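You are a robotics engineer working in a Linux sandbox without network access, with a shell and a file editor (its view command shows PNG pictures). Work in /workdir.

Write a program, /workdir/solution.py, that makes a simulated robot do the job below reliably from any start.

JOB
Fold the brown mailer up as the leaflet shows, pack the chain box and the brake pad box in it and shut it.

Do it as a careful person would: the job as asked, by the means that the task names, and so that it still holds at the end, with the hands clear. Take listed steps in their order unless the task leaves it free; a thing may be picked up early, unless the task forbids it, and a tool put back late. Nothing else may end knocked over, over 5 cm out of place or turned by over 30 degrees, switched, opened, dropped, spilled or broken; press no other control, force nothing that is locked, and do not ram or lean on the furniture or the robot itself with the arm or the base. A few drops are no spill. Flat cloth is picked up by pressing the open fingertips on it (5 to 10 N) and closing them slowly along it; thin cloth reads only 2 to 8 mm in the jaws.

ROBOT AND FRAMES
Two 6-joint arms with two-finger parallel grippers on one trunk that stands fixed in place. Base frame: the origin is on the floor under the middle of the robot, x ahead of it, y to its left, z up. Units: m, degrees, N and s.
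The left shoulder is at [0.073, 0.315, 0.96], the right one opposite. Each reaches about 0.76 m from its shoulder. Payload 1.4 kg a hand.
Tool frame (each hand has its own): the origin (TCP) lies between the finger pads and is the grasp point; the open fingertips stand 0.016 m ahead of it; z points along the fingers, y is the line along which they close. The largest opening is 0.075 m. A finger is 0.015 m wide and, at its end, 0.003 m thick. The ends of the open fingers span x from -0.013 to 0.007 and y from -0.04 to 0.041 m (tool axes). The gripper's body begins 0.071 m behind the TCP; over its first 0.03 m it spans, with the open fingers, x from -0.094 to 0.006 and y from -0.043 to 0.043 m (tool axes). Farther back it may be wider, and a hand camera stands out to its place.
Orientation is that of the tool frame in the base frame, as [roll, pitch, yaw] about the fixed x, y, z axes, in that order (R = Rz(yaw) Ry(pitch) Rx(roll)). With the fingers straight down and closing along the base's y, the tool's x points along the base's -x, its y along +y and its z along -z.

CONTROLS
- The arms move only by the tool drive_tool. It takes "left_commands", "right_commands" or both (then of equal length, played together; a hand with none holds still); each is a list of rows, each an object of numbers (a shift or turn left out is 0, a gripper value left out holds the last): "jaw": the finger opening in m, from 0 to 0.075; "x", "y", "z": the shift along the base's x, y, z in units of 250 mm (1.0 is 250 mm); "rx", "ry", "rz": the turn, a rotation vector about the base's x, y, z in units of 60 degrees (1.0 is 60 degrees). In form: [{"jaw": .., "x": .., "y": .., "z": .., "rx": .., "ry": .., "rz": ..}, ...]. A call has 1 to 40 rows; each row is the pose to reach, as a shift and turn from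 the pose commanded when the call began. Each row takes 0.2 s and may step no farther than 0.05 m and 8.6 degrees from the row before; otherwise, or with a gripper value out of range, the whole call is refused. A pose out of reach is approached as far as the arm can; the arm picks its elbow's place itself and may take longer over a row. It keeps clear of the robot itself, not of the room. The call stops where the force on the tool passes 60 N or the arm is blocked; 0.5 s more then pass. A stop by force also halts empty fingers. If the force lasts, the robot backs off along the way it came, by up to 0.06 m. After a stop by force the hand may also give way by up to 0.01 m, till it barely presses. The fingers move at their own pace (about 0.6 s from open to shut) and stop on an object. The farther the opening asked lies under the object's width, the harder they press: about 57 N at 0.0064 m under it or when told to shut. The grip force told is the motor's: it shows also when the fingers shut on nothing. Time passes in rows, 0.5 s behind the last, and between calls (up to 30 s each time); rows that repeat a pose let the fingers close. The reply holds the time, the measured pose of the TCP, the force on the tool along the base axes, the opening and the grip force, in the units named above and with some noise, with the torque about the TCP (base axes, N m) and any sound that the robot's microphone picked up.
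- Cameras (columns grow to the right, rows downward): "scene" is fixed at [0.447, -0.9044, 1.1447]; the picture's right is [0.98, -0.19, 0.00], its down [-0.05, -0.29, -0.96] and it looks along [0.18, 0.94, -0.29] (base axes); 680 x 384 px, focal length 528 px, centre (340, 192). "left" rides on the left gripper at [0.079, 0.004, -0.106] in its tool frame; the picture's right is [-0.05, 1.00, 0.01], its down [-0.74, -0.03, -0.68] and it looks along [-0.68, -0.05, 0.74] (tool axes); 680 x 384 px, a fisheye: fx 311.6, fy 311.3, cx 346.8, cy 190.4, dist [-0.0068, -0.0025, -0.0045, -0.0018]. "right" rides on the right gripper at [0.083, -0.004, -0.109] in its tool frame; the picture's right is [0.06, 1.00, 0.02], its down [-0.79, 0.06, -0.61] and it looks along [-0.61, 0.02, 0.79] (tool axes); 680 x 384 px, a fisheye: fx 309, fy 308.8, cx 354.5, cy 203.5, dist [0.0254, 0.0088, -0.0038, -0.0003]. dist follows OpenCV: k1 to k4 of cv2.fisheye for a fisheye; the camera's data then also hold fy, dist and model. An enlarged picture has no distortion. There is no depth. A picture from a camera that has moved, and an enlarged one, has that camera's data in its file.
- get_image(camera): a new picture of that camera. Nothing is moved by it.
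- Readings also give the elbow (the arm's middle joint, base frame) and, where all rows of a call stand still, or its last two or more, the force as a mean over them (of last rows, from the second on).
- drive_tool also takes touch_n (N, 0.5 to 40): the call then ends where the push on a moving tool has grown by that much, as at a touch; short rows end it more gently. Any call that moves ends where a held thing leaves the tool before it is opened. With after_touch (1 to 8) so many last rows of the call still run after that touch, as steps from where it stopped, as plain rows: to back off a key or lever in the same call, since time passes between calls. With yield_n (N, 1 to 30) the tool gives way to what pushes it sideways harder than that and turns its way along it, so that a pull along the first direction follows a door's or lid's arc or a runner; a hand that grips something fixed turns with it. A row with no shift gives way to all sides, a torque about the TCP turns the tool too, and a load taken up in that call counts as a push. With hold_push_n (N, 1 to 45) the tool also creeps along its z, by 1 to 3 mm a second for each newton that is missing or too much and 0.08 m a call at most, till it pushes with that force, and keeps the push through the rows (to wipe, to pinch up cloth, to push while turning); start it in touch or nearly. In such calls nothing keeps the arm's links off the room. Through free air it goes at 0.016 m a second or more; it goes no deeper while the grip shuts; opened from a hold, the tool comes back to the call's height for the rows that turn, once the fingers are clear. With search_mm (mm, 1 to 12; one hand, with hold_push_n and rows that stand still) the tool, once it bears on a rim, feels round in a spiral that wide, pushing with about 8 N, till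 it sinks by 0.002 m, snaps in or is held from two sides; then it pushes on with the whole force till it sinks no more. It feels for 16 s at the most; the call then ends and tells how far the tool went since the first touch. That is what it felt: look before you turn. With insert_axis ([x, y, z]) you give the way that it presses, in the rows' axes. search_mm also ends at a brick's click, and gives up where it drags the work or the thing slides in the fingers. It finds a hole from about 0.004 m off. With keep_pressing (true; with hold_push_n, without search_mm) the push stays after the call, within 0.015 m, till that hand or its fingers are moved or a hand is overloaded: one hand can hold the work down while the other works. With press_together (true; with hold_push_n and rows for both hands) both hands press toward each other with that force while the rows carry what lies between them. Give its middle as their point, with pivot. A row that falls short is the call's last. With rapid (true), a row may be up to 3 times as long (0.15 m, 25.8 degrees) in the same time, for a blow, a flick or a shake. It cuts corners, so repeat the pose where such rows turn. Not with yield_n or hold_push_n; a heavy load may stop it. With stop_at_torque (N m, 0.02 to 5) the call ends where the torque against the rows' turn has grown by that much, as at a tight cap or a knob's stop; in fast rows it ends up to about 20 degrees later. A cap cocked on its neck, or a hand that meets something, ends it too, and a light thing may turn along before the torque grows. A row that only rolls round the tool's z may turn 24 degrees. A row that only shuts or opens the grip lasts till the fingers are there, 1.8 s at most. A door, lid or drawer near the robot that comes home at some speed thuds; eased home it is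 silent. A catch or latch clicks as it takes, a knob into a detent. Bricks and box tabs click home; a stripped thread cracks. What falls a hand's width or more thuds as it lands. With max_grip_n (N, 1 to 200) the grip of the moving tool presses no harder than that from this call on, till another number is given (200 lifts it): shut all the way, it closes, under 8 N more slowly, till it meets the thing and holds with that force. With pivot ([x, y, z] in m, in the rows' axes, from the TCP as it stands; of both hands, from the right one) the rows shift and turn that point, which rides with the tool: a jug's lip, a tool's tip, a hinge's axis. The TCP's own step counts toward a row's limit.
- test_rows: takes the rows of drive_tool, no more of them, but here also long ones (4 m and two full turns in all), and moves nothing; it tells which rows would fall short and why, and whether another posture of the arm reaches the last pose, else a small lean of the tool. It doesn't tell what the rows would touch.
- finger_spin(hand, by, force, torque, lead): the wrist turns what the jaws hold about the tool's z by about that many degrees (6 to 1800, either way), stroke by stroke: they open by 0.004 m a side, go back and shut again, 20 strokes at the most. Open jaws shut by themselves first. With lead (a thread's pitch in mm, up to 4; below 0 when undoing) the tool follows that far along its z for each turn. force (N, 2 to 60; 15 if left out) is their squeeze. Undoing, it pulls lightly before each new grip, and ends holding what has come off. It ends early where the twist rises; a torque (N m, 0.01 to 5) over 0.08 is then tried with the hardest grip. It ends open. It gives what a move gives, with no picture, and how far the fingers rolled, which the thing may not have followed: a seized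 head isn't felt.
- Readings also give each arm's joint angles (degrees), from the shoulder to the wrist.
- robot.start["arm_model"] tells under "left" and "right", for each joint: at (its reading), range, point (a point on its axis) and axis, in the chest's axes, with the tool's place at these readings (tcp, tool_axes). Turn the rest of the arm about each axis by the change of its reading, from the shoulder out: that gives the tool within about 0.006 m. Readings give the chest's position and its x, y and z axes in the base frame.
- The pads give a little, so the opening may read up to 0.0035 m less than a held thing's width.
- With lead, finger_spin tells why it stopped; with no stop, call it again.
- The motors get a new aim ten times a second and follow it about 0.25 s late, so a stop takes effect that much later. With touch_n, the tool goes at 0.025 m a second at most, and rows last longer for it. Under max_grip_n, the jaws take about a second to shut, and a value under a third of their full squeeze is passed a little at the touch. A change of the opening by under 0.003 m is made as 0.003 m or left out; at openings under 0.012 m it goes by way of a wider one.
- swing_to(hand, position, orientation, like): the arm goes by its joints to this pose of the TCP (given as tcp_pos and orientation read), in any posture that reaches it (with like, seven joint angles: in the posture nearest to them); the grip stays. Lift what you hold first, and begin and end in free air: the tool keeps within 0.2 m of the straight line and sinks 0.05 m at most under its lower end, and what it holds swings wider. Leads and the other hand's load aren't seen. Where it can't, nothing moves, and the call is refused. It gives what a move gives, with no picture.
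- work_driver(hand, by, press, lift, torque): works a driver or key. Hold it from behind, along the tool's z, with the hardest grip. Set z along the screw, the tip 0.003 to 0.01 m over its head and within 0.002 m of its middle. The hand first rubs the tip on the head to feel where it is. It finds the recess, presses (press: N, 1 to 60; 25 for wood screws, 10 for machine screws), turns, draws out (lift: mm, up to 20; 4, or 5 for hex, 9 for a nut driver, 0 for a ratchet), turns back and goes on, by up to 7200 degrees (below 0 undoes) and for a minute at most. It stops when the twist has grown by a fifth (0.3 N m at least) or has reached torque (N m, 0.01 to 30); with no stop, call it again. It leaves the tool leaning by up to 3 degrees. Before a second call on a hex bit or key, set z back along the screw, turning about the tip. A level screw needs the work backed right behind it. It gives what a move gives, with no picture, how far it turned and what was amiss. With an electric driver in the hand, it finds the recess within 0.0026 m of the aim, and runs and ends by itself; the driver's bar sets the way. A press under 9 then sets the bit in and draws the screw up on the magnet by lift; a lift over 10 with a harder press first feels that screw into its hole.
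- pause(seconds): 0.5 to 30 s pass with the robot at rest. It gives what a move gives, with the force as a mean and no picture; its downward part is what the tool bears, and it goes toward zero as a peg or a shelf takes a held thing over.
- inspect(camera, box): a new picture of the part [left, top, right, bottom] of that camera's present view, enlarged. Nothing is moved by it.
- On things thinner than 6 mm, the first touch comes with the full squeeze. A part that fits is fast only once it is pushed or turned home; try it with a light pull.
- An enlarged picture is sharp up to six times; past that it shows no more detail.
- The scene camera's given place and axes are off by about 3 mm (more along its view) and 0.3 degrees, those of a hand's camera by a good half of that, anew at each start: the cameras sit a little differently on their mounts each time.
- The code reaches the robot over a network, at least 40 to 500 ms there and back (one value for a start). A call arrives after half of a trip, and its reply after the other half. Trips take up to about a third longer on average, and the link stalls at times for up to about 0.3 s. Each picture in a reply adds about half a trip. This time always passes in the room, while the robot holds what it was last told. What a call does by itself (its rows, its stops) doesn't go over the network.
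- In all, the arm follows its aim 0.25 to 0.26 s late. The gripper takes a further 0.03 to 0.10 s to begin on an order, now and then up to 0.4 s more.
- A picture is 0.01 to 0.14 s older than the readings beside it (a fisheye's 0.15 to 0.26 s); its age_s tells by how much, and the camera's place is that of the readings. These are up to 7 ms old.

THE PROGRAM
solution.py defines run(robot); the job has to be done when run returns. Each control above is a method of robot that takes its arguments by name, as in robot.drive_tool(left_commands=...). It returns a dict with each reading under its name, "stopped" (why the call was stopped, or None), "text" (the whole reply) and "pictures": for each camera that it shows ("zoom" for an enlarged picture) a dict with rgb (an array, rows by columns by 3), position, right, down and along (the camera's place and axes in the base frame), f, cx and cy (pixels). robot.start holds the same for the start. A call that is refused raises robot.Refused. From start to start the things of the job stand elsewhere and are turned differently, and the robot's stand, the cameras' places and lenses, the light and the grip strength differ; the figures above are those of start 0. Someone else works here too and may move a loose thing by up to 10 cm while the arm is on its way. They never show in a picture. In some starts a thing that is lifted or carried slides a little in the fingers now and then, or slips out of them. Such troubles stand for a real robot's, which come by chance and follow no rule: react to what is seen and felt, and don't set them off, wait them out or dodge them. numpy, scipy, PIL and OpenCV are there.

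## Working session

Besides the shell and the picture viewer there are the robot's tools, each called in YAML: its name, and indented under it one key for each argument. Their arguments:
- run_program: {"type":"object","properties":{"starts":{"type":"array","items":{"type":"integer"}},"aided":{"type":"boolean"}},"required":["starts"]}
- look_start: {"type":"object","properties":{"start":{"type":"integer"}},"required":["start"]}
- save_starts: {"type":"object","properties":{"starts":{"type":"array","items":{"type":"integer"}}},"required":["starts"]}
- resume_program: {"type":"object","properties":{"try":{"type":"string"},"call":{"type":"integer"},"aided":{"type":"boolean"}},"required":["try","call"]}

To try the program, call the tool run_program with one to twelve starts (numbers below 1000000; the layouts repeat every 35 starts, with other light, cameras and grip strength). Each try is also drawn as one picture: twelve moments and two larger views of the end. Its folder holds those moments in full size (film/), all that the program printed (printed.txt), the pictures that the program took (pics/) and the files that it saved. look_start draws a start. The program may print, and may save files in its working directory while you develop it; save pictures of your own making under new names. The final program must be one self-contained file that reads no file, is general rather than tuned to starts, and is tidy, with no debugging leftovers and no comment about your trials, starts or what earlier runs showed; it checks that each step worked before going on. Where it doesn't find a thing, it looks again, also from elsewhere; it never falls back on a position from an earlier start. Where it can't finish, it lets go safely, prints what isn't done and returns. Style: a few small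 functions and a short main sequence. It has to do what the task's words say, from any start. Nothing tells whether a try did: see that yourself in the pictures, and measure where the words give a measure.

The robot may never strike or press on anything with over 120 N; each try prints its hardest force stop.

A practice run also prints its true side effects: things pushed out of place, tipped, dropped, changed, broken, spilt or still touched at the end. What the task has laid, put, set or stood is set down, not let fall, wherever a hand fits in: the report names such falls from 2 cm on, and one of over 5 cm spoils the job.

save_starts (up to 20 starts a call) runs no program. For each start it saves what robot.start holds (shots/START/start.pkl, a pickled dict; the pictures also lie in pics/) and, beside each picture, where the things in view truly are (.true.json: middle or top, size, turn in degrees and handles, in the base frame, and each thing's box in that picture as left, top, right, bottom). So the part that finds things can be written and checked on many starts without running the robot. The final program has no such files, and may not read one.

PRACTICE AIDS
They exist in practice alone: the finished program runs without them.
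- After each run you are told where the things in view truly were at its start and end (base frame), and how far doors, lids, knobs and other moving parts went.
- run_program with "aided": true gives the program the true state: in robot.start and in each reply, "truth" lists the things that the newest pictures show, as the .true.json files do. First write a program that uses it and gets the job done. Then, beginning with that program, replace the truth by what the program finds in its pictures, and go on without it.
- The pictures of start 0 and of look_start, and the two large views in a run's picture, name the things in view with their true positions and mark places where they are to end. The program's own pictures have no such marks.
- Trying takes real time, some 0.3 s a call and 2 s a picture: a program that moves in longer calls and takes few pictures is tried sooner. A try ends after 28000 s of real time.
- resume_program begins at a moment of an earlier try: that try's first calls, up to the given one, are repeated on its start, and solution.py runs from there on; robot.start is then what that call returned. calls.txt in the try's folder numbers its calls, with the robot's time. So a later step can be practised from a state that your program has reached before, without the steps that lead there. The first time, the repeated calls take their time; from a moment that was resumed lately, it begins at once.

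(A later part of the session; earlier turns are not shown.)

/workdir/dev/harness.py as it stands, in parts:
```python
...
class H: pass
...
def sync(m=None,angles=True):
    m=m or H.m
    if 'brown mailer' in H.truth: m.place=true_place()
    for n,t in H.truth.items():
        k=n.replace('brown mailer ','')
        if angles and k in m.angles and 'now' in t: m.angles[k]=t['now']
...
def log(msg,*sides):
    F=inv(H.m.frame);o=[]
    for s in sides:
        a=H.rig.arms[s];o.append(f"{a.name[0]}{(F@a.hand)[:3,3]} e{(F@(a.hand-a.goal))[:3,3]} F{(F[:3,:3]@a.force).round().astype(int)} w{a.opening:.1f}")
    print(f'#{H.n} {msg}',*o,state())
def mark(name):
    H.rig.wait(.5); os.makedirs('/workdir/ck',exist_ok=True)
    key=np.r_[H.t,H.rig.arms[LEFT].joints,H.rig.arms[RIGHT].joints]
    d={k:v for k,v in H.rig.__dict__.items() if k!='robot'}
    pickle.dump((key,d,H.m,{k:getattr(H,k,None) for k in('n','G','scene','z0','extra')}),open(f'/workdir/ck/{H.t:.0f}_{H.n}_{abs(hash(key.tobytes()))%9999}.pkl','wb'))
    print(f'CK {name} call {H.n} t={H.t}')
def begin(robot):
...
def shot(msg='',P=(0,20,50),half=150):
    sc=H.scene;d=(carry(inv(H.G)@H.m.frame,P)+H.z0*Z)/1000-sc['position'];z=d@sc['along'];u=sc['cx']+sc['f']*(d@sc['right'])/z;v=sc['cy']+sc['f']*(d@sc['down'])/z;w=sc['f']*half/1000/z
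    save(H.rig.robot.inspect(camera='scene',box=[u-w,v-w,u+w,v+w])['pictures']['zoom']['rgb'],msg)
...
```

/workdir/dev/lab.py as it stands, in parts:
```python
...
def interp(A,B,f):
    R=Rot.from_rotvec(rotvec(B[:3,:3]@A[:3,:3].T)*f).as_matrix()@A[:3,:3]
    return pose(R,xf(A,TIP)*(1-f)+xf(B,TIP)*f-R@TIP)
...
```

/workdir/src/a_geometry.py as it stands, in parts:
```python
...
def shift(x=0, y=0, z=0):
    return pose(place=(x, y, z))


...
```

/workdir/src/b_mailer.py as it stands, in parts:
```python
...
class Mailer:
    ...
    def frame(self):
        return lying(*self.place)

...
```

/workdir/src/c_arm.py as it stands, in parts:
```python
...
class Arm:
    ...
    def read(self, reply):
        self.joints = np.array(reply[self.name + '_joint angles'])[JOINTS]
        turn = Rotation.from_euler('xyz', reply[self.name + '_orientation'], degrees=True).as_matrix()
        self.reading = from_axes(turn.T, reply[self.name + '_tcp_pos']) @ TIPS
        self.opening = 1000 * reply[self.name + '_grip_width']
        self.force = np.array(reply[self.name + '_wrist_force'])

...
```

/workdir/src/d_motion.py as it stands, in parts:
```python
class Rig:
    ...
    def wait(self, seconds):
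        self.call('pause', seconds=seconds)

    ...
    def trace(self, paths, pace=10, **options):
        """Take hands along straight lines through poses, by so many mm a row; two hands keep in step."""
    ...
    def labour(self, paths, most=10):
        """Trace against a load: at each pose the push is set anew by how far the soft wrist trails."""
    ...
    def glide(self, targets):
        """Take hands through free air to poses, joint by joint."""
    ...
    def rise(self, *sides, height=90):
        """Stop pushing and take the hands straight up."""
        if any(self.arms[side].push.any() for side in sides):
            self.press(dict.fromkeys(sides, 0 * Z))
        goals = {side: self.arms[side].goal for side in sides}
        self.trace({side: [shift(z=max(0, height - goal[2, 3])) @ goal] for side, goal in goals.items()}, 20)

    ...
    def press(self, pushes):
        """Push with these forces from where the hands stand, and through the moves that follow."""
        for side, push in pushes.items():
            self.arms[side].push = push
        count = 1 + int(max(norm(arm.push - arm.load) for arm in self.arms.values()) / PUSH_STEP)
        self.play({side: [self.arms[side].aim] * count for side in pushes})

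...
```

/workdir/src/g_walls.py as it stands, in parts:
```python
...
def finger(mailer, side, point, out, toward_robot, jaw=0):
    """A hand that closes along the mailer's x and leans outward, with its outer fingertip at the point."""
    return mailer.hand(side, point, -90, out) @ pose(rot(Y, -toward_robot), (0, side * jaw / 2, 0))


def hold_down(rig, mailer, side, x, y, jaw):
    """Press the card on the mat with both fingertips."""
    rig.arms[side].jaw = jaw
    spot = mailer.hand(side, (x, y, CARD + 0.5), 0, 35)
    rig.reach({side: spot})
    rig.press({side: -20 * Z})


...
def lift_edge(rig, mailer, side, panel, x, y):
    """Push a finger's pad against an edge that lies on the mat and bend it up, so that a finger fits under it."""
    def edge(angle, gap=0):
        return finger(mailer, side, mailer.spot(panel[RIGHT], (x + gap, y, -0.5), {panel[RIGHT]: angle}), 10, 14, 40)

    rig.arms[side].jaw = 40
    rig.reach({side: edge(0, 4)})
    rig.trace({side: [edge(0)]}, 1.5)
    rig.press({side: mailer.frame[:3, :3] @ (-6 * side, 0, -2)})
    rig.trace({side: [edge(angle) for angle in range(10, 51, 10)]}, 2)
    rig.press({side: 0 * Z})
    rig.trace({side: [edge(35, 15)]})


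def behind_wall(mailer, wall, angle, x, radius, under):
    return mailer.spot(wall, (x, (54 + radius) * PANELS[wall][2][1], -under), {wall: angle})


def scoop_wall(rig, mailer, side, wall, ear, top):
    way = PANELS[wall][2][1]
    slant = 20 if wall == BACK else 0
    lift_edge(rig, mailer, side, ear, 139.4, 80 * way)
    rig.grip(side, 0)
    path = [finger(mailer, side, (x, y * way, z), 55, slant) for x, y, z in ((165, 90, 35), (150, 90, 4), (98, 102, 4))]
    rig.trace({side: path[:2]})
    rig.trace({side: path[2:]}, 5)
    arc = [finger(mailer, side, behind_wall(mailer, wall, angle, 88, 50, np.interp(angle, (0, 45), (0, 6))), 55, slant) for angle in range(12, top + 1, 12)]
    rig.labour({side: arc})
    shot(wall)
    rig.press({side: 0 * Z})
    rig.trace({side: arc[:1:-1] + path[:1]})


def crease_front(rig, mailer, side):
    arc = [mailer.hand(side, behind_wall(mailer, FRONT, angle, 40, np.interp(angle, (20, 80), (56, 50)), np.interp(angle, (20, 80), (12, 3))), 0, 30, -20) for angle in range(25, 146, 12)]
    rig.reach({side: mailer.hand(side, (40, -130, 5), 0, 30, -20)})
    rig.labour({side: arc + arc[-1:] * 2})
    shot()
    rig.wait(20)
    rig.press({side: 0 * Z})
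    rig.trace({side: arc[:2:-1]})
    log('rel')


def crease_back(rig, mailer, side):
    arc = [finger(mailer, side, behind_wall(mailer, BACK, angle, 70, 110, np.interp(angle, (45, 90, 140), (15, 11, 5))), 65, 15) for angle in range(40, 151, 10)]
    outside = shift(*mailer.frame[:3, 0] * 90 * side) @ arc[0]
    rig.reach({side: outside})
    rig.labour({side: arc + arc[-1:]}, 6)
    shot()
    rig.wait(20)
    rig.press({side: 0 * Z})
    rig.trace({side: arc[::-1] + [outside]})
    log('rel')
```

```bash
cd /workdir
python - <<'EOF'
p='/workdir/src/g_walls.py';s=open(p).read()
a=s.index('def scoop_wall');b=s.index('def crease_front')
s=s[:a]+'''def scoop_wall(rig, mailer, side, wall, ear):
    """Slide one finger in under an ear and bend its wall part way up."""
    way, slant = PANELS[wall][2][1], 25 if wall == BACK else 0
    lift_edge(rig, mailer, side, ear, 139.4, 80 * way)
    rig.arms[side].jaw = 60
    path = [finger(mailer, side, (x, y * way, z), 64, slant, 60) for x, y, z in ((165, 88, 30), (145, 88, 5), (100, 100, 5))]
    rig.trace({side: path})
    arc = [finger(mailer, side, behind_wall(mailer, wall, angle, x, 50, under), 66, slant, 60)
           for angle, x, under in ((8, 88, 0), (14, 76, 5), (24, 70, 9), (36, 70, 12), (48, 70, 14), (55, 70, 15))]
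    rig.labour({side: arc})
    shot(wall)
    rig.press({side: 0 * Z})
    rig.trace({side: arc[3:1:-1] + path[:1]})


def raise_back(rig, mailer, side, radius, first, last):
    arc = [finger(mailer, side, behind_wall(mailer, BACK, angle, 65, radius, np.interp(angle, (45, 90, 140), (16, 11, 5))),
                  np.interp(angle, (25, 50), (56, 70)), np.interp(angle, (25, 60), (20, 8))) for angle in range(first, last + 1, 12)]
    outside = shift(*mailer.frame[:3, 0] * 90 * side + 10 * Z) @ arc[0]
    rig.arms[side].jaw = 0
    rig.trace({side: [outside, arc[0]]})
    rig.labour({side: arc + arc[-1:]})
    shot()
    rig.wait(20 if last > 120 else 1)
    rig.press({side: 0 * Z})
    rig.trace({side: arc[::-1] + [outside]})
    log('rel')


'''+s[b:s.index('def crease_back')]
s=s.replace('''    rig.press({side: 0 * Z})
    rig.trace({side: [edge(35, 15)]})''','''    rig.trace({side: [edge(40), edge(30)]}, 4)
    rig.press({side: 0 * Z})
    rig.trace({side: [edge(25, 15)]})''')
open(p,'w').write(s)
EOF
cat > solution.py <<'EOF'
import sys;sys.path.insert(0,'/workdir/dev')
from harness import *
def run(robot):
    rig,m=begin(robot);L,R=rig.arms[LEFT],rig.arms[RIGHT];rig.talk=1
    hold_down(rig,m,LEFT,10,0,70)
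    sync(angles=False);scoop_wall(rig,m,RIGHT,FRONT,FRONT_EAR);log('done')
    if H.truth['brown mailer front wall']['now']<12: return
    hold_down(rig,m,LEFT,30,45,70)
    sync(angles=False);crease_front(rig,m,RIGHT)
    rig.rise(RIGHT);rig.glide({RIGHT:finger(m,RIGHT,(170,50,90),10,14)})
    hold_down(rig,m,LEFT,10,-8,50)
    mark('front')
    sync(angles=False);scoop_wall(rig,m,RIGHT,BACK,BACK_EAR);log('done')
    if H.truth['brown mailer back wall']['now']<12: return
    sync(angles=False);raise_back(rig,m,RIGHT,55,25,100)
    hold_down(rig,m,LEFT,170,0,75)
    sync(angles=False);raise_back(rig,m,RIGHT,120,42,150)
    rig.rise(LEFT,RIGHT);log('end');shot()
    mark('walls')
EOF
```

```text
(no output)
```

resume_program:
  try: "016_start1"
  call: 66
  aided: true

```text
start 1: the program ran to its end; ended at 330 s after 113 calls; force stops 0; side effects: none; picture: runs/031_start1/film.png
truly, at the start (base frame, m): brown mailer middle [0.404, -0.023, 0.743], turned -88.0 degrees; chain box middle [0.486, 0.253, 0.751], turned 136.0 degrees; brown mailer inside top [0.408, -0.022, 0.744], turned -88.0 degrees; brake pad box middle [0.362, -0.309, 0.75], turned 136.0 degrees; brown mailer left front ear middle [0.315, 0.088, 0.743], turned to -0.0 degrees (shut 90.0, open 0.0); brown mailer right front ear middle [0.324, -0.14, 0.743], turned to -0.0 degrees (shut 90.0, open 0.0); brown mailer right wall top middle [0.41, -0.182, 0.743], turned to 0.0 degrees (shut 90.0, open 0.0); brown mailer right inner wall middle [0.411, -0.217, 0.743], turned to 0.0 degrees (shut 90.0, open 0.0); brown mailer left outer wall middle [0.399, 0.102, 0.743], turned to -0.0 degrees (shut 90.0, open 0.0); brown mailer right outer wall middle [0.409, -0.147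, 0.743], turned to -0.0 degrees (shut 90.0, open 0.0); brown mailer left wall top middle [0.398, 0.137, 0.743], turned to 0.0 degrees (shut 90.0, open 0.0); brown mailer front wall middle [0.319, -0.026, 0.743], turned to 0.0 degrees (shut 90.0, open 0.0); brown mailer left inner wall middle [0.396, 0.171, 0.743], turned to 0.0 degrees (shut 90.0, open 0.0); brown mailer left back ear middle [0.483, 0.094, 0.743], turned to 0.0 degrees (shut 90.0, open 0.0); brown mailer right back ear middle [0.492, -0.133, 0.743], turned to 0.0 degrees (shut 90.0, open 0.0); brown mailer back wall middle [0.489, -0.019, 0.743], turned to -0.0 degrees (shut 90.0, open 0.0)
truly, at the end (base frame, m): brown mailer middle [0.414, -0.022, 0.752], turned -86.0 degrees; chain box middle [0.486, 0.253, 0.751], turned 136.0 degrees; brown mailer inside top [0.418, -0.021, 0.753], turned -86.0 degrees; brake pad box middle [0.362, -0.309, 0.75], turned 136.0 degrees; brown mailer left inner wall middle [0.402, 0.172, 0.752], turned to 0.1 degrees (shut 90.0, open 0.0); brown mailer left wall top middle [0.404, 0.138, 0.752], turned to -0.1 degrees (shut 90.0, open 0.0); brown mailer left outer wall middle [0.406, 0.103, 0.752], turned to 0.0 degrees (shut 90.0, open 0.0); brown mailer right lid wing middle [0.589, -0.116, 0.743], turned to -0.0 degrees (shut 90.0, open 0.0); brown mailer left front ear middle [0.326, 0.087, 0.774], turned to -0.0 degrees (shut 90.0, open 0.0); brown mailer right back ear middle [0.504, -0.129, 0.75], turned to 15.7 degrees (shut 90.0, open 0.0); brown mailer left back ear middle [0.49, 0.097, 0.743], turned to 0.1 degrees (shut 90.0, open 0.0); brown mailer right wall top middle [0.424, -0.181, 0.752], turned to -0.0 degrees (shut 90.0, open 0.0); brown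 mailer right inner wall middle [0.426, -0.215, 0.753], turned to -0.0 degrees (shut 90.0, open 0.0); brown mailer right outer wall middle [0.421, -0.146, 0.752], turned to 0.2 degrees (shut 90.0, open 0.0); brown mailer lid middle [0.582, -0.011, 0.743], turned to -0.4 degrees (shut 90.0, open 0.0); brown mailer back wall middle [0.498, -0.016, 0.743], turned to 10.1 degrees (shut 90.0, open 0.0)
truly, parts that move: brown mailer left front ear turns from 90 (shut) to 0 (open) degrees: -0 at the start, -0 to -0 on the way, -0 at the end; brown mailer right front ear turns from 90 (shut) to 0 (open) degrees: -0 at the start, -0 to 50.2 on the way, 24.4 at the end; brown mailer right wall top turns from 90 (shut) to 0 (open) degrees: 0 at the start, 0 to 0 on the way, -0 at the end; brown mailer right inner wall turns from 90 (shut) to 0 (open) degrees: 0 at the start, 0 to 0 on the way, -0 at the end; brown mailer left outer wall turns from 90 (shut) to 0 (open) degrees: -0 at the start, -0 to 0.4 on the way, 0 at the end; brown mailer right outer wall turns from 90 (shut) to 0 (open) degrees: -0 at the start, -0 to 0.3 on the way, 0.2 at the end; brown mailer left wall top turns from 90 (shut) to 0 (open) degrees: 0 at the start, -0.3 to 0 on the way, -0.1 at the end; brown mailer front wall turns from 90 (shut) to 0 (open) degrees: 0 at the start, 0 to 46.3 on the way, 15.4 at the end
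-6.1] F[ 6  3 -5] w60.5 M[-5.   2.1  2. ] bw=7 fw=15 rbe=32
#136 p7.4 r[ 62.  107.   41.9] e[ 4.2  4.7 -5.5] F[  5   2 -10] w60.8 M[-6.   2.1  2. ] bw=17 fw=15 rbe=36
#137 p9.7 r[ 59.9 103.   51.5] e[ 2.1  4.  -4.2] F[ 7  3 -9] w60.8 M[-7.   2.1  3. ] bw=31 fw=15 rbe=39
#138 p10.0 r[56.6 96.9 60. ] e[-1.2  0.8 -0.4] F[ 8  1 -6] w60.8 M[-9.   2.2  3. ] bw=44 fw=15 rbe=40
#141 done M[-9.   2.2  3. ] bw=17 fw=15 rbe=22 rfe=24
#143 p1.0 r[ 65.8 116.2  10. ] e[0.8 5.1 1.2] F[ 0 -2  2] w0.0 M[-1.1 -0.9 -0. ] bw=6 fw=15 rbe=21 rfe=24
#144 p0.6 r[ 63.3 105.3  20.2] e[-1.7 -3.1 -0.4] F[ 0 -1 -1] w0.0 M[-1.1 -0.9 -0. ] bw=9 fw=15 rbe=21 rfe=24
#145 p0.5 r[ 64.2 101.   32. ] e[-0.8 -1.9  0.2] F[-1 -4  2] w0.0 M[-1.1 -0.9 -0. ] bw=9 fw=15 rbe=21 rfe=24
#146 p0.6 r[64.1 93.5 40.2] e[-0.9 -0.8 -1.7] F[ 0 -1 -1] w0.0 M[-1.1 -0.9 -0. ] bw=9 fw=15 rbe=21 rfe=24
#147 p0.7 r[65.4 84.5 49. ] e[ 0.4  0.7 -0.8] F[-1  5 -2] w0.0 M[-1.1 -0.9 -0. ] bw=9 fw=15 rbe=21
#148 p0.8 r[65.1 71.4 54.2] e[ 0.1 -0.3 -0.9] F[ 0  4 -3] w0.0 M[-1.1 -0.9 -0. ] bw=9 fw=15 rbe=21
#149 p0.9 r[65.3 57.4 57.4] e[ 0.3 -1.5 -0.1] F[ 1  2 -1] w0.0 M[-1.1 -0.9 -0. ] bw=9 fw=15 rbe=21
#150 p1.1 r[65.3 57.3 57.3] e[ 0.3 -1.6 -0.2] F[ 0  2 -1] w0.0 M[-1.1 -0.9 -0. ] bw=9 fw=15 rbe=21
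#154 rel M[-1.1 -0.9 -0. ] bw=9 fw=15 rbe=16 rfe=24
#161 p0.3 r[ 64.6 153.8  68. ] e[-0.4 -1.  -0.8] F[ 0  3 -2] w0.0 M[-0.  0. -0.] bw=10 rbe=16
#162 p0.4 r[ 64.4 139.2  87.8] e[-0.6  1.4 -1. ] F[-1  3 -2] w0.0 M[-0.  0. -0.] bw=10 rbe=16
#163 p0.6 r[ 64.8 115.3 104.7] e[-0.2 -1.3 -0.2] F[-2 -4  2] w0.0 M[-0.  0. -0.] bw=10 rbe=16
#164 p0.7 r[ 64.9  92.7 115.8] e[-0.1  0.3 -0.2] F[1 3 0] w0.0 M[-0.  0. -0.] bw=10 rbe=16
#165 p0.8 r[ 65.6  67.5 121.5] e[ 0.6  1.1 -0. ] F[ 1  3 -1] w0.0 M[-0.  0. -0.] bw=10 rbe=16
#166 p0.6 r[ 64.3  40.5 123.3] e[-0.7  0.7  2.1] F[ 1  4 -2] w0.0 M[-0.  0. -0.] bw=10 rbe=16 rfe=24
#167 p0.7 r[ 64.3  14.1 115.7] e[-0.7  0.1  0.6] F[ 1  2 -1] w0.0 M[-0.  0. -0.] bw=10 fw=15 rbe=16 rfe=24
#168 p1.0 r[ 64.4  -9.3 103.3] e[-0.6  0.6 -0.1] F[1 1 0] w0.0 M[-0.  0. -0.] bw=10 fw=15 rbe=16 rfe=24
#169 p1.1 r[ 65.2 -29.8  88.5] e[0.2 0.9 1.8] F[1 0 1] w0.0 M[-0.  0. -0.] bw=10 fw=15 rbe=16 rfe=24
#170 p1.0 r[ 65.4 -48.2  67.9] e[ 0.4 -1.5  0.8] F[1 0 2] w0.0 M[-0.  0. -0.] bw=10 fw=15 rbe=16 rfe=24
#171 p1.0 r[ 65.7 -47.5  67.5] e[ 0.7 -0.8  0.4] F[-1  0  1] w0.0 M[-0.  0. -0.] bw=10 fw=15 rbe=16 rfe=24
#175 rel M[-0.  0. -0.] rbe=16
#177 end M[ 2.2  2.9 -0. ] tilt10 bw=10 rbe=16
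CK walls call 179 t=330.2
```

```bash
cd /workdir && ls && wc -l src/*.py dev/*.py && cat src/a_geometry.py src/b_mailer.py
```

```text
ck
dev
pics
runs
shots
solution.py
src
start0
   82 src/a_geometry.py
   93 src/b_mailer.py
  107 src/c_arm.py
  121 src/d_motion.py
  135 src/e_vision.py
   59 src/f_survey.py
   90 src/g_walls.py
    4 dev/build.py
   44 dev/calfit.py
   26 dev/chk.py
   23 dev/exp_cal.py
   84 dev/harness.py
   47 dev/kin0.py
   90 dev/lab.py
   22 dev/off.py
   10 dev/sheet.py
   16 dev/t.py
   63 dev/vis0.py
 1116 total
"""Fold the mailer as the leaflet shows, pack the chain box and the brake pad box, and shut it.

Lengths are in mm and angles in degrees. The world frame lies under the base frame, z = 0 on the mat.
The mailer's frame lies under the middle of its floor, x to its right side and y toward its lid.
A hand's pose is that of the point between its fingertips.
"""
import cv2
import numpy as np
from numpy.linalg import inv, norm
from scipy.spatial.transform import Rotation

X, Y, Z = np.eye(3)
LEFT, RIGHT = -1, 1


class Trouble(Exception):
    """A step did not work."""


# ---------------------------------------------------------------- geometry

def rot(axis, angle=1.0):
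    return cv2.Rodrigues(np.radians(angle) * np.asarray(axis, float))[0]


def pose(turn=np.eye(3), place=(0, 0, 0)):
    result = np.eye(4)
    result[:3, :3], result[:3, 3] = turn, place
    return result


def shift(x=0, y=0, z=0):
    return pose(place=(x, y, z))


def from_axes(axes, metres):
    return pose(Rotation.from_matrix(np.transpose(axes)).as_matrix(), 1000 * np.array(metres))


def about(point, axis, angle=1.0):
    turn = rot(axis, angle)
    return pose(turn, point - turn @ point)


def lying(x, y, yaw):
    return pose(rot(Z, yaw), (x, y, 0))


def twist(six):
    return pose(rot(six[3:]), six[:3])


def untwist(frame):
    return np.r_[frame[:3, 3], Rotation.from_matrix(frame[:3, :3]).as_rotvec(degrees=True)]


def carry(frame, points):
    return np.asarray(points, float) @ frame[:3, :3].T + frame[:3, 3]


def heading(angle):
    return rot(Z, angle)[:, 0]


def bearing(vector):
    return np.degrees(np.arctan2(vector[1], vector[0]))


def wrap(angle, period=360):
    return (angle + period / 2) % period - period / 2


def hand_at(point, camera, lean=0, toward=0):
    """Fingers down with the camera on the given bearing, then leaning toward another bearing."""
    return pose(rot(heading(toward + 90), lean) @ rot(Z, camera) @ np.diag([1.0, -1, -1]), point)


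def jacobian(function, values, step=0.01):
    here = function(values)
    return here, np.array([function(values + d) - here for d in step * np.eye(len(values))]).T / step


# ---------------------------------------------------------------- the mailer's cut

CARD = 3.0
FLOOR, FRONT, BACK, LID, FLAP = 'floor', 'front wall', 'back wall', 'lid', 'tuck flap'
FRONT_EAR, BACK_EAR, OUTER, RIM, INNER, WING = (
    {LEFT: 'left ' + name, RIGHT: 'right ' + name}
    for name in ('front ear', 'back ear', 'outer wall', 'wall top', 'inner wall', 'wing'))


def cut_panels():
    """Each panel of the flat blank: its parent, a point on its crease, the way out from that, its outline."""
    def mirrored(half, flip):
        return np.vstack([half, np.multiply(half[::-1], flip)])

    ear = np.array([(90, 56.8), (135.4, 56.8), (139.4, 60.5), (139.4, 98.5), (114.8, 112.7), (90, 114.4)])
    wing = np.array([(82.3, 119.2), (91.2, 120.4), (99.9, 124.1), (108.8, 130.1), (117.8, 138.8),
                     (126.7, 149.7), (135.4, 162.9), (135.4, 194.7), (82.3, 214.1)])
    flap = [(77.3, 221.2), (77.3, 255.6), (75.5, 263.8), (71.1, 270.8), (64.1, 275.2), (55.9, 277)]
    panels = {FLOOR: (None, 0, Y, mirrored([(93.3, -54), (93.3, 54)], (-1, 1))),
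              FRONT: (FLOOR, 54, -Y, mirrored([(90, -117), (90, -54)], (-1, 1))),
              BACK: (FLOOR, 54, Y, mirrored([(90, 54), (90, 117)], (-1, 1))),
              LID: (BACK, 117, Y, mirrored([(82.3, 117), (82.3, 221.2)], (-1, 1))),
              FLAP: (LID, 221.2, Y, mirrored(flap, (-1, 1)))}
    for s in (LEFT, RIGHT):
        panels[FRONT_EAR[s]] = FRONT, 90, s * X, ear * (s, -1)
        panels[BACK_EAR[s]] = BACK, 90, s * X, ear * (s, 1)
        panels[WING[s]] = LID, 82.3, s * X, wing * (s, 1)
        panels[OUTER[s]] = FLOOR, 93.3, s * X, mirrored([(s * 93.3, 55.3), (s * 156.3, 55.3)], (1, -1))
        panels[RIM[s]] = OUTER[s], 156.3, s * X, mirrored([(s * 156.3, 51.3), (s * 163.2, 51.3)], (1, -1))
        panels[INNER[s]] = RIM[s], 163.2, s * X, mirrored([(s * 163.2, 51.3), (s * 223.4, 47.8)], (1, -1))
    return {name: (parent, reach * out + CARD / 2 * Z, out, outline)
            for name, (parent, reach, out, outline) in panels.items()}


PANELS = cut_panels()


def sides_of(outline):
    """The start, the run and the outward normal of each side of a convex outline."""
    run = np.roll(outline, -1, 0) - outline
    normal = run[:, ::-1] * (1, -1) / norm(run, axis=1)[:, None]
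    return outline, run, normal * np.sign(((outline - outline.mean(0)) * normal).sum(1))[:, None]


def outside(outline, points):
    """How far points lie outside a convex outline."""
    start, _, normal = sides_of(outline)
    return (points[..., :2] @ normal.T - (start * normal).sum(1)).max(-1)


def cut_edges(name):
    """Points along a panel's plain cut edges, with their outward normals."""
    rows = np.array([(*(start + run * part), 0, *normal, 0)
                     for start, run, normal in zip(*sides_of(PANELS[name][3]))
                     for part in np.arange(2, norm(run) - 1, 4) / norm(run)])
    points, normals = rows[:, :3], rows[:, 3:]
    x, y = abs(points[:, :2]).T
    plain = ~((x > 223) & (y > 16) & (y < 41)) & ~((x < 13) & (points[:, 1] < -116))
    for panel in PANELS.values():
        plain &= outside(panel[3], points + 0.5 * normals) > 0
    return points[plain], normals[plain]


EDGES = {name: cut_edges(name) for name in PANELS}


class Mailer:
    """Where the mailer is thought to lie (x, y, yaw) and how far each crease is folded."""

    def __init__(self, place, angles=None):
        self.place = np.array(place, float)
        self.angles = dict(angles or dict.fromkeys(PANELS, 0.0))

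    @property
    def frame(self):
        return lying(*self.place)

    def folds(self, changes={}):
        """For each panel, the motion from the flat blank to its folded place, in the mailer's frame."""
        angles, folds = {**self.angles, **changes}, {None: np.eye(4)}
        for name, (parent, crease, out, _) in PANELS.items():
            folds[name] = folds[parent] @ about(crease, (out[1], -out[0], 0), angles[name])
        return folds

    def spot(self, name, flat_point, changes={}):
        return carry(self.folds(changes)[name], flat_point)

    def hand(self, side, point, camera, lean=0, toward=0):
        """A hand's pose in the world from one given for the mailer's right side."""
        camera, toward = 90 + side * (camera - 90), 90 + side * (toward - 90)
        return self.frame @ hand_at(np.multiply(point, (side, 1, 1)), camera, lean, toward)
```

```bash
cd /workdir && cat src/c_arm.py src/d_motion.py
```

```text
# ---------------------------------------------------------------- the arms

JOINTS = [0, 1, 3, 4, 5, 6]
TIPS = shift(1.5, 0, 16)
LINK_WEIGHTS = np.array([14.4, 9.6, 4.6, 3.9, 6.9])
PUSH_STEP = 2.5
GIVE = np.array([0.27, 0.22, 0.3, 5, 5, 6])  # of each joint, per N m
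# An arm's errors: joint offsets, sag of four joints per N m, camera tilt, place over the mat, shoulder tilt.
USUAL_ERRORS = np.r_[np.zeros(6), 0.04, 0.13, 0.45, 0.9, 0, 0, 0, 0, 0, -740, 0, -0.7]
ERROR_SPREAD = np.r_[0.4, 0.6, 0.6, 3, 2, 2, 0.04, 0.06, 0.15, 0.2, [0.15] * 3, 15, 3, 20, 0.3, 0.4]


class Arm:
    """One arm's kinematics, with the errors between its readings and its true pose."""

    def __init__(self, start, side):
        self.side, self.name = side, 'left' if side == LEFT else 'right'
        model = {key: np.array(value) for key, value in start['arm_model'][self.name].items()}
        chest = from_axes(start['chest axes'], start['chest position'])
        self.zero, self.range = model['at'][JOINTS], model['range'][JOINTS]
        self.points = carry(chest, 1000 * model['point'][JOINTS])
        axes = model['axis'][JOINTS] @ chest[:3, :3].T
        self.axes = axes / norm(axes, axis=1)[:, None]
        self.tips = chest @ from_axes(model['tool_axes'], model['tcp']) @ TIPS
        self.errors, self.mat_tint = USUAL_ERRORS, None
        self.read(start)
        self.aim, self.order, self.jaw = self.joints, self.reading, self.opening
        self.push = self.load = np.zeros(3)
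        lens = start['pictures'][self.name]
        self.mount = inv(self.reading) @ from_axes([lens['right'], lens['down'], lens['along']], lens['position'])

    def read(self, reply):
        self.joints = np.array(reply[self.name + '_joint angles'])[JOINTS]
        turn = Rotation.from_euler('xyz', reply[self.name + '_orientation'], degrees=True).as_matrix()
        self.reading = from_axes(turn.T, reply[self.name + '_tcp_pos']) @ TIPS
        self.opening = 1000 * reply[self.name + '_grip_width']
        self.force = np.array(reply[self.name + '_wrist_force'])

    def chain(self, joints):
        """The hand's pose and each joint's point and axis, in the base frame of a faultless arm."""
        frame, points, axes = np.eye(4), np.zeros((6, 3)), np.zeros((6, 3))
        for j, angle in enumerate(joints - self.zero):
            points[j], axes[j] = carry(frame, self.points[j]), frame[:3, :3] @ self.axes[j]
            frame = frame @ about(self.points[j], self.axes[j], angle)
        return frame @ self.tips, points, axes

    def slack(self, joints, errors):
        """How far the joints truly stand from their readings."""
        hand, points, axes = self.chain(joints)
        centres = np.vstack([(points[1:4] + points[2:5]) / 2, points[5] - 40 * hand[:3, 2],
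                             carry(hand, (-42, 0, -106))])
        levers = np.array([LINK_WEIGHTS[j:] @ (centres[j:] - points[j + 1]) for j in range(4)]) / 1000
        torques = axes[1:5, 1] * levers[:, 0] - axes[1:5, 0] * levers[:, 1]
        return errors[:6] + np.r_[0, errors[6:10] * torques, 0]

    def stand(self, errors):
        return shift(*errors[13:16]) @ about(self.points[1], (*errors[16:], 0))

    def true_pose(self, joints, errors=None):
        errors = self.errors if errors is None else errors
        return self.stand(errors) @ self.chain(joints + self.slack(joints, errors))[0]

    def correction(self, joints, errors=None):
        """What takes a pose that is read at these joints to the true one."""
        return self.true_pose(joints, errors) @ inv(self.chain(joints)[0])

    @property
    def goal(self):
        return self.true_pose(self.aim)

    @property
    def hand(self):
        return self.correction(self.joints) @ self.reading

    @property
    def tip(self):
        """Where the fingertips are, as the arm bends under its push by more than the readings tell."""
        return self.hand[:3, 3] - 0.8 * self.load

    def step_to(self, aim):
        """Take the next aim, with the soft joints wound up for the push that the fingertips are to give."""
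        hand, points, axes = self.chain(aim)
        self.load = self.load + (self.push - self.load) / max(1, norm(self.push - self.load) / PUSH_STEP)
        torques = np.cross(axes, hand[:3, 3] - points) @ self.load / 1000
        self.aim, self.order = aim, self.chain(aim + GIVE * torques)[0]

    def solve(self, target, seed=None):
        """The joint readings that bring the hand to a pose, and their margin to the joints' limits."""
        target = inv(self.stand(self.errors)) @ target
        if seed is None:
            swing = bearing(carry(target, (-45, 0, -190)) - self.points[0])
            seed = (self.side * swing, 40, 70, 50, 90, self.side * wrap(swing - bearing(-target[:3, 0])))
        joints = np.array(seed, float)
        for _ in range(40):
            hand, points, axes = self.chain(joints)
            turn = cv2.Rodrigues(target[:3, :3] @ hand[:3, :3].T)[0].ravel()
            miss = np.r_[target[:3, 3] - hand[:3, 3], 200 * turn]
            if norm(miss) < 0.05:
                break
            slope = np.hstack([np.cross(axes, hand[:3, 3] - points), 200 * axes])
            step = np.degrees(np.linalg.solve(slope @ slope.T + 10 * np.eye(6), slope @ miss))
            joints += step * min(1, 25 / abs(step).max())
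        joints = wrap(joints - self.slack(joints - self.errors[:6], self.errors))
        margin = min((joints - self.range[:, 0]).min(), (self.range[:, 1] - joints).min())
        return joints, margin if norm(miss) < 1 else -norm(miss)


class Rig:
    """Moves the hands, in true poses of the world frame, and takes pictures."""

    def __init__(self, robot):
        self.robot = robot
        self.arms = {side: Arm(robot.start, side) for side in (LEFT, RIGHT)}
        self.unsure = set(self.arms)

    def call(self, control, **arguments):
        reply = getattr(self.robot, control)(**arguments)
        for arm in self.arms.values():
            arm.read(reply)
        return reply

    def wait(self, seconds):
        self.call('pause', seconds=seconds)

    def play(self, tracks, **options):
        """Run rows of joint angles, for one arm or both."""
        count = max(map(len, tracks.values()))
        for first in range(0, count, 40):
            commands = {}
            for side, track in tracks.items():
                arm, rows = self.arms[side], []
                begin = arm.order @ inv(TIPS)
                for row in range(first, min(count, first + 40)):
                    arm.step_to(track[min(row, len(track) - 1)])
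                    tcp = arm.order @ inv(TIPS)
                    values = *(tcp - begin)[:3, 3] / 250, *untwist(tcp @ inv(begin))[3:] / 60, min(arm.jaw, 75) / 1000
                    rows.append(dict(zip(('x', 'y', 'z', 'rx', 'ry', 'rz', 'jaw'), map(float, values))))
                commands[arm.name + '_commands'] = rows
            reply = self.call('drive_tool', **commands, **options)
            if reply['stopped'] or 'out of reach' in reply['text']:
                for side in tracks:
                    self.arms[side].aim, self.arms[side].order = self.arms[side].joints, self.arms[side].reading
                self.unsure |= set(tracks)
                raise Trouble('a move fell short (%s)' % (reply['stopped'] or 'out of reach'))

    def joints_for(self, side, target, seed=None):
        joints, margin = self.arms[side].solve(target, seed)
        if margin < 0:
            raise Trouble('a place is out of reach for the %s hand' % self.arms[side].name)
        return joints

    def trace(self, paths, pace=10, **options):
        """Take hands along straight lines through poses, by so many mm a row; two hands keep in step."""
        tracks = {side: [self.arms[side].aim] for side in paths}
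        last = [self.arms[side].goal for side in paths]
        for poses in zip(*paths.values()):
            steps = [np.r_[(b - a)[:3, 3], untwist(b @ inv(a))[3:]] for a, b in zip(last, poses)]
            count = 1 + int(max(max(norm(step[:3]) / pace, norm(step[3:]) / 7) for step in steps))
            for side, start, step in zip(paths, last, steps):
                for part in np.arange(1, count + 1) / count:
                    target = pose(rot(step[3:], part) @ start[:3, :3], start[:3, 3] + part * step[:3])
                    tracks[side].append(self.joints_for(side, target, tracks[side][-1]))
            last = poses
        self.play({side: track[1:] for side, track in tracks.items()}, **options)

    def labour(self, paths, most=10):
        """Trace against a load: at each pose the push is set anew by how far the soft wrist trails."""
        for poses in zip(*paths.values()):
            self.trace({side: [target] for side, target in zip(paths, poses)}, 6)
            for side, target in zip(paths, poses):
                arm = self.arms[side]
                push = arm.push + 0.2 * (target[:3, 3] - arm.tip)
                arm.push = push / max(1, norm(push) / most)
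            if getattr(self,'talk',0): log(f'p{norm(arm.push):.1f}', *paths)  #DBG

    def glide(self, targets):
        """Take hands through free air to poses, joint by joint."""
        tracks = {}
        for side, target in targets.items():
            arm, end = self.arms[side], self.joints_for(side, target)
            poses = [arm.chain(joints)[0] for joints in np.linspace(arm.aim, end, 9)]
            steps = [untwist(inv(a) @ b) for a, b in zip(poses, poses[1:])]
            count = 1 + int(8 * max(max(norm(step[:3]) / 40, norm(step[3:]) / 8) for step in steps))
            tracks[side] = np.linspace(arm.aim, end, count + 1)[1:]
        self.play(tracks)
        for side in self.unsure & set(targets):
            self.restate(self.arms[side])

    def rise(self, *sides, height=90):
        """Stop pushing and take the hands straight up."""
        if any(self.arms[side].push.any() for side in sides):
            self.press(dict.fromkeys(sides, 0 * Z))
        goals = {side: self.arms[side].goal for side in sides}
        self.trace({side: [shift(z=max(0, height - goal[2, 3])) @ goal] for side, goal in goals.items()}, 20)

    def reach(self, targets, height=90):
        """Go up, over and gently down to poses."""
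        self.rise(*targets, height=height)
        self.glide({side: shift(z=height - target[2, 3]) @ target for side, target in targets.items()})
        self.trace({side: [shift(z=6) @ target, shift(z=3) @ target, target] for side, target in targets.items()}, 20)

    def restate(self, arm):
        """Rows are relative: give the pose once outright, so that the robot's order is known."""
        tcp = arm.order @ inv(TIPS)
        angles = Rotation.from_matrix(tcp[:3, :3]).as_euler('xyz', degrees=True)
        self.call('swing_to', hand=arm.name, position=list(tcp[:3, 3] / 1000), orientation=list(angles))
        self.unsure.discard(arm.side)

    def park(self, *sides):
        self.glide({side: hand_at((290, -430 * side, 200), 180 + 30 * side) for side in sides})

    def grip(self, side, jaw, **options):
        self.arms[side].jaw = jaw
        self.play({side: [self.arms[side].aim] * 2}, **options)

    def press(self, pushes):
        """Push with these forces from where the hands stand, and through the moves that follow."""
        for side, push in pushes.items():
            self.arms[side].push = push
        count = 1 + int(max(norm(arm.push - arm.load) for arm in self.arms.values()) / PUSH_STEP)
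        self.play({side: [self.arms[side].aim] * count for side in pushes})

    def look(self, side):
        arm = self.arms[side]
        self.wait(0.5)
        return View(self.robot.get_image(camera=arm.name)['pictures'][arm.name], arm)
```

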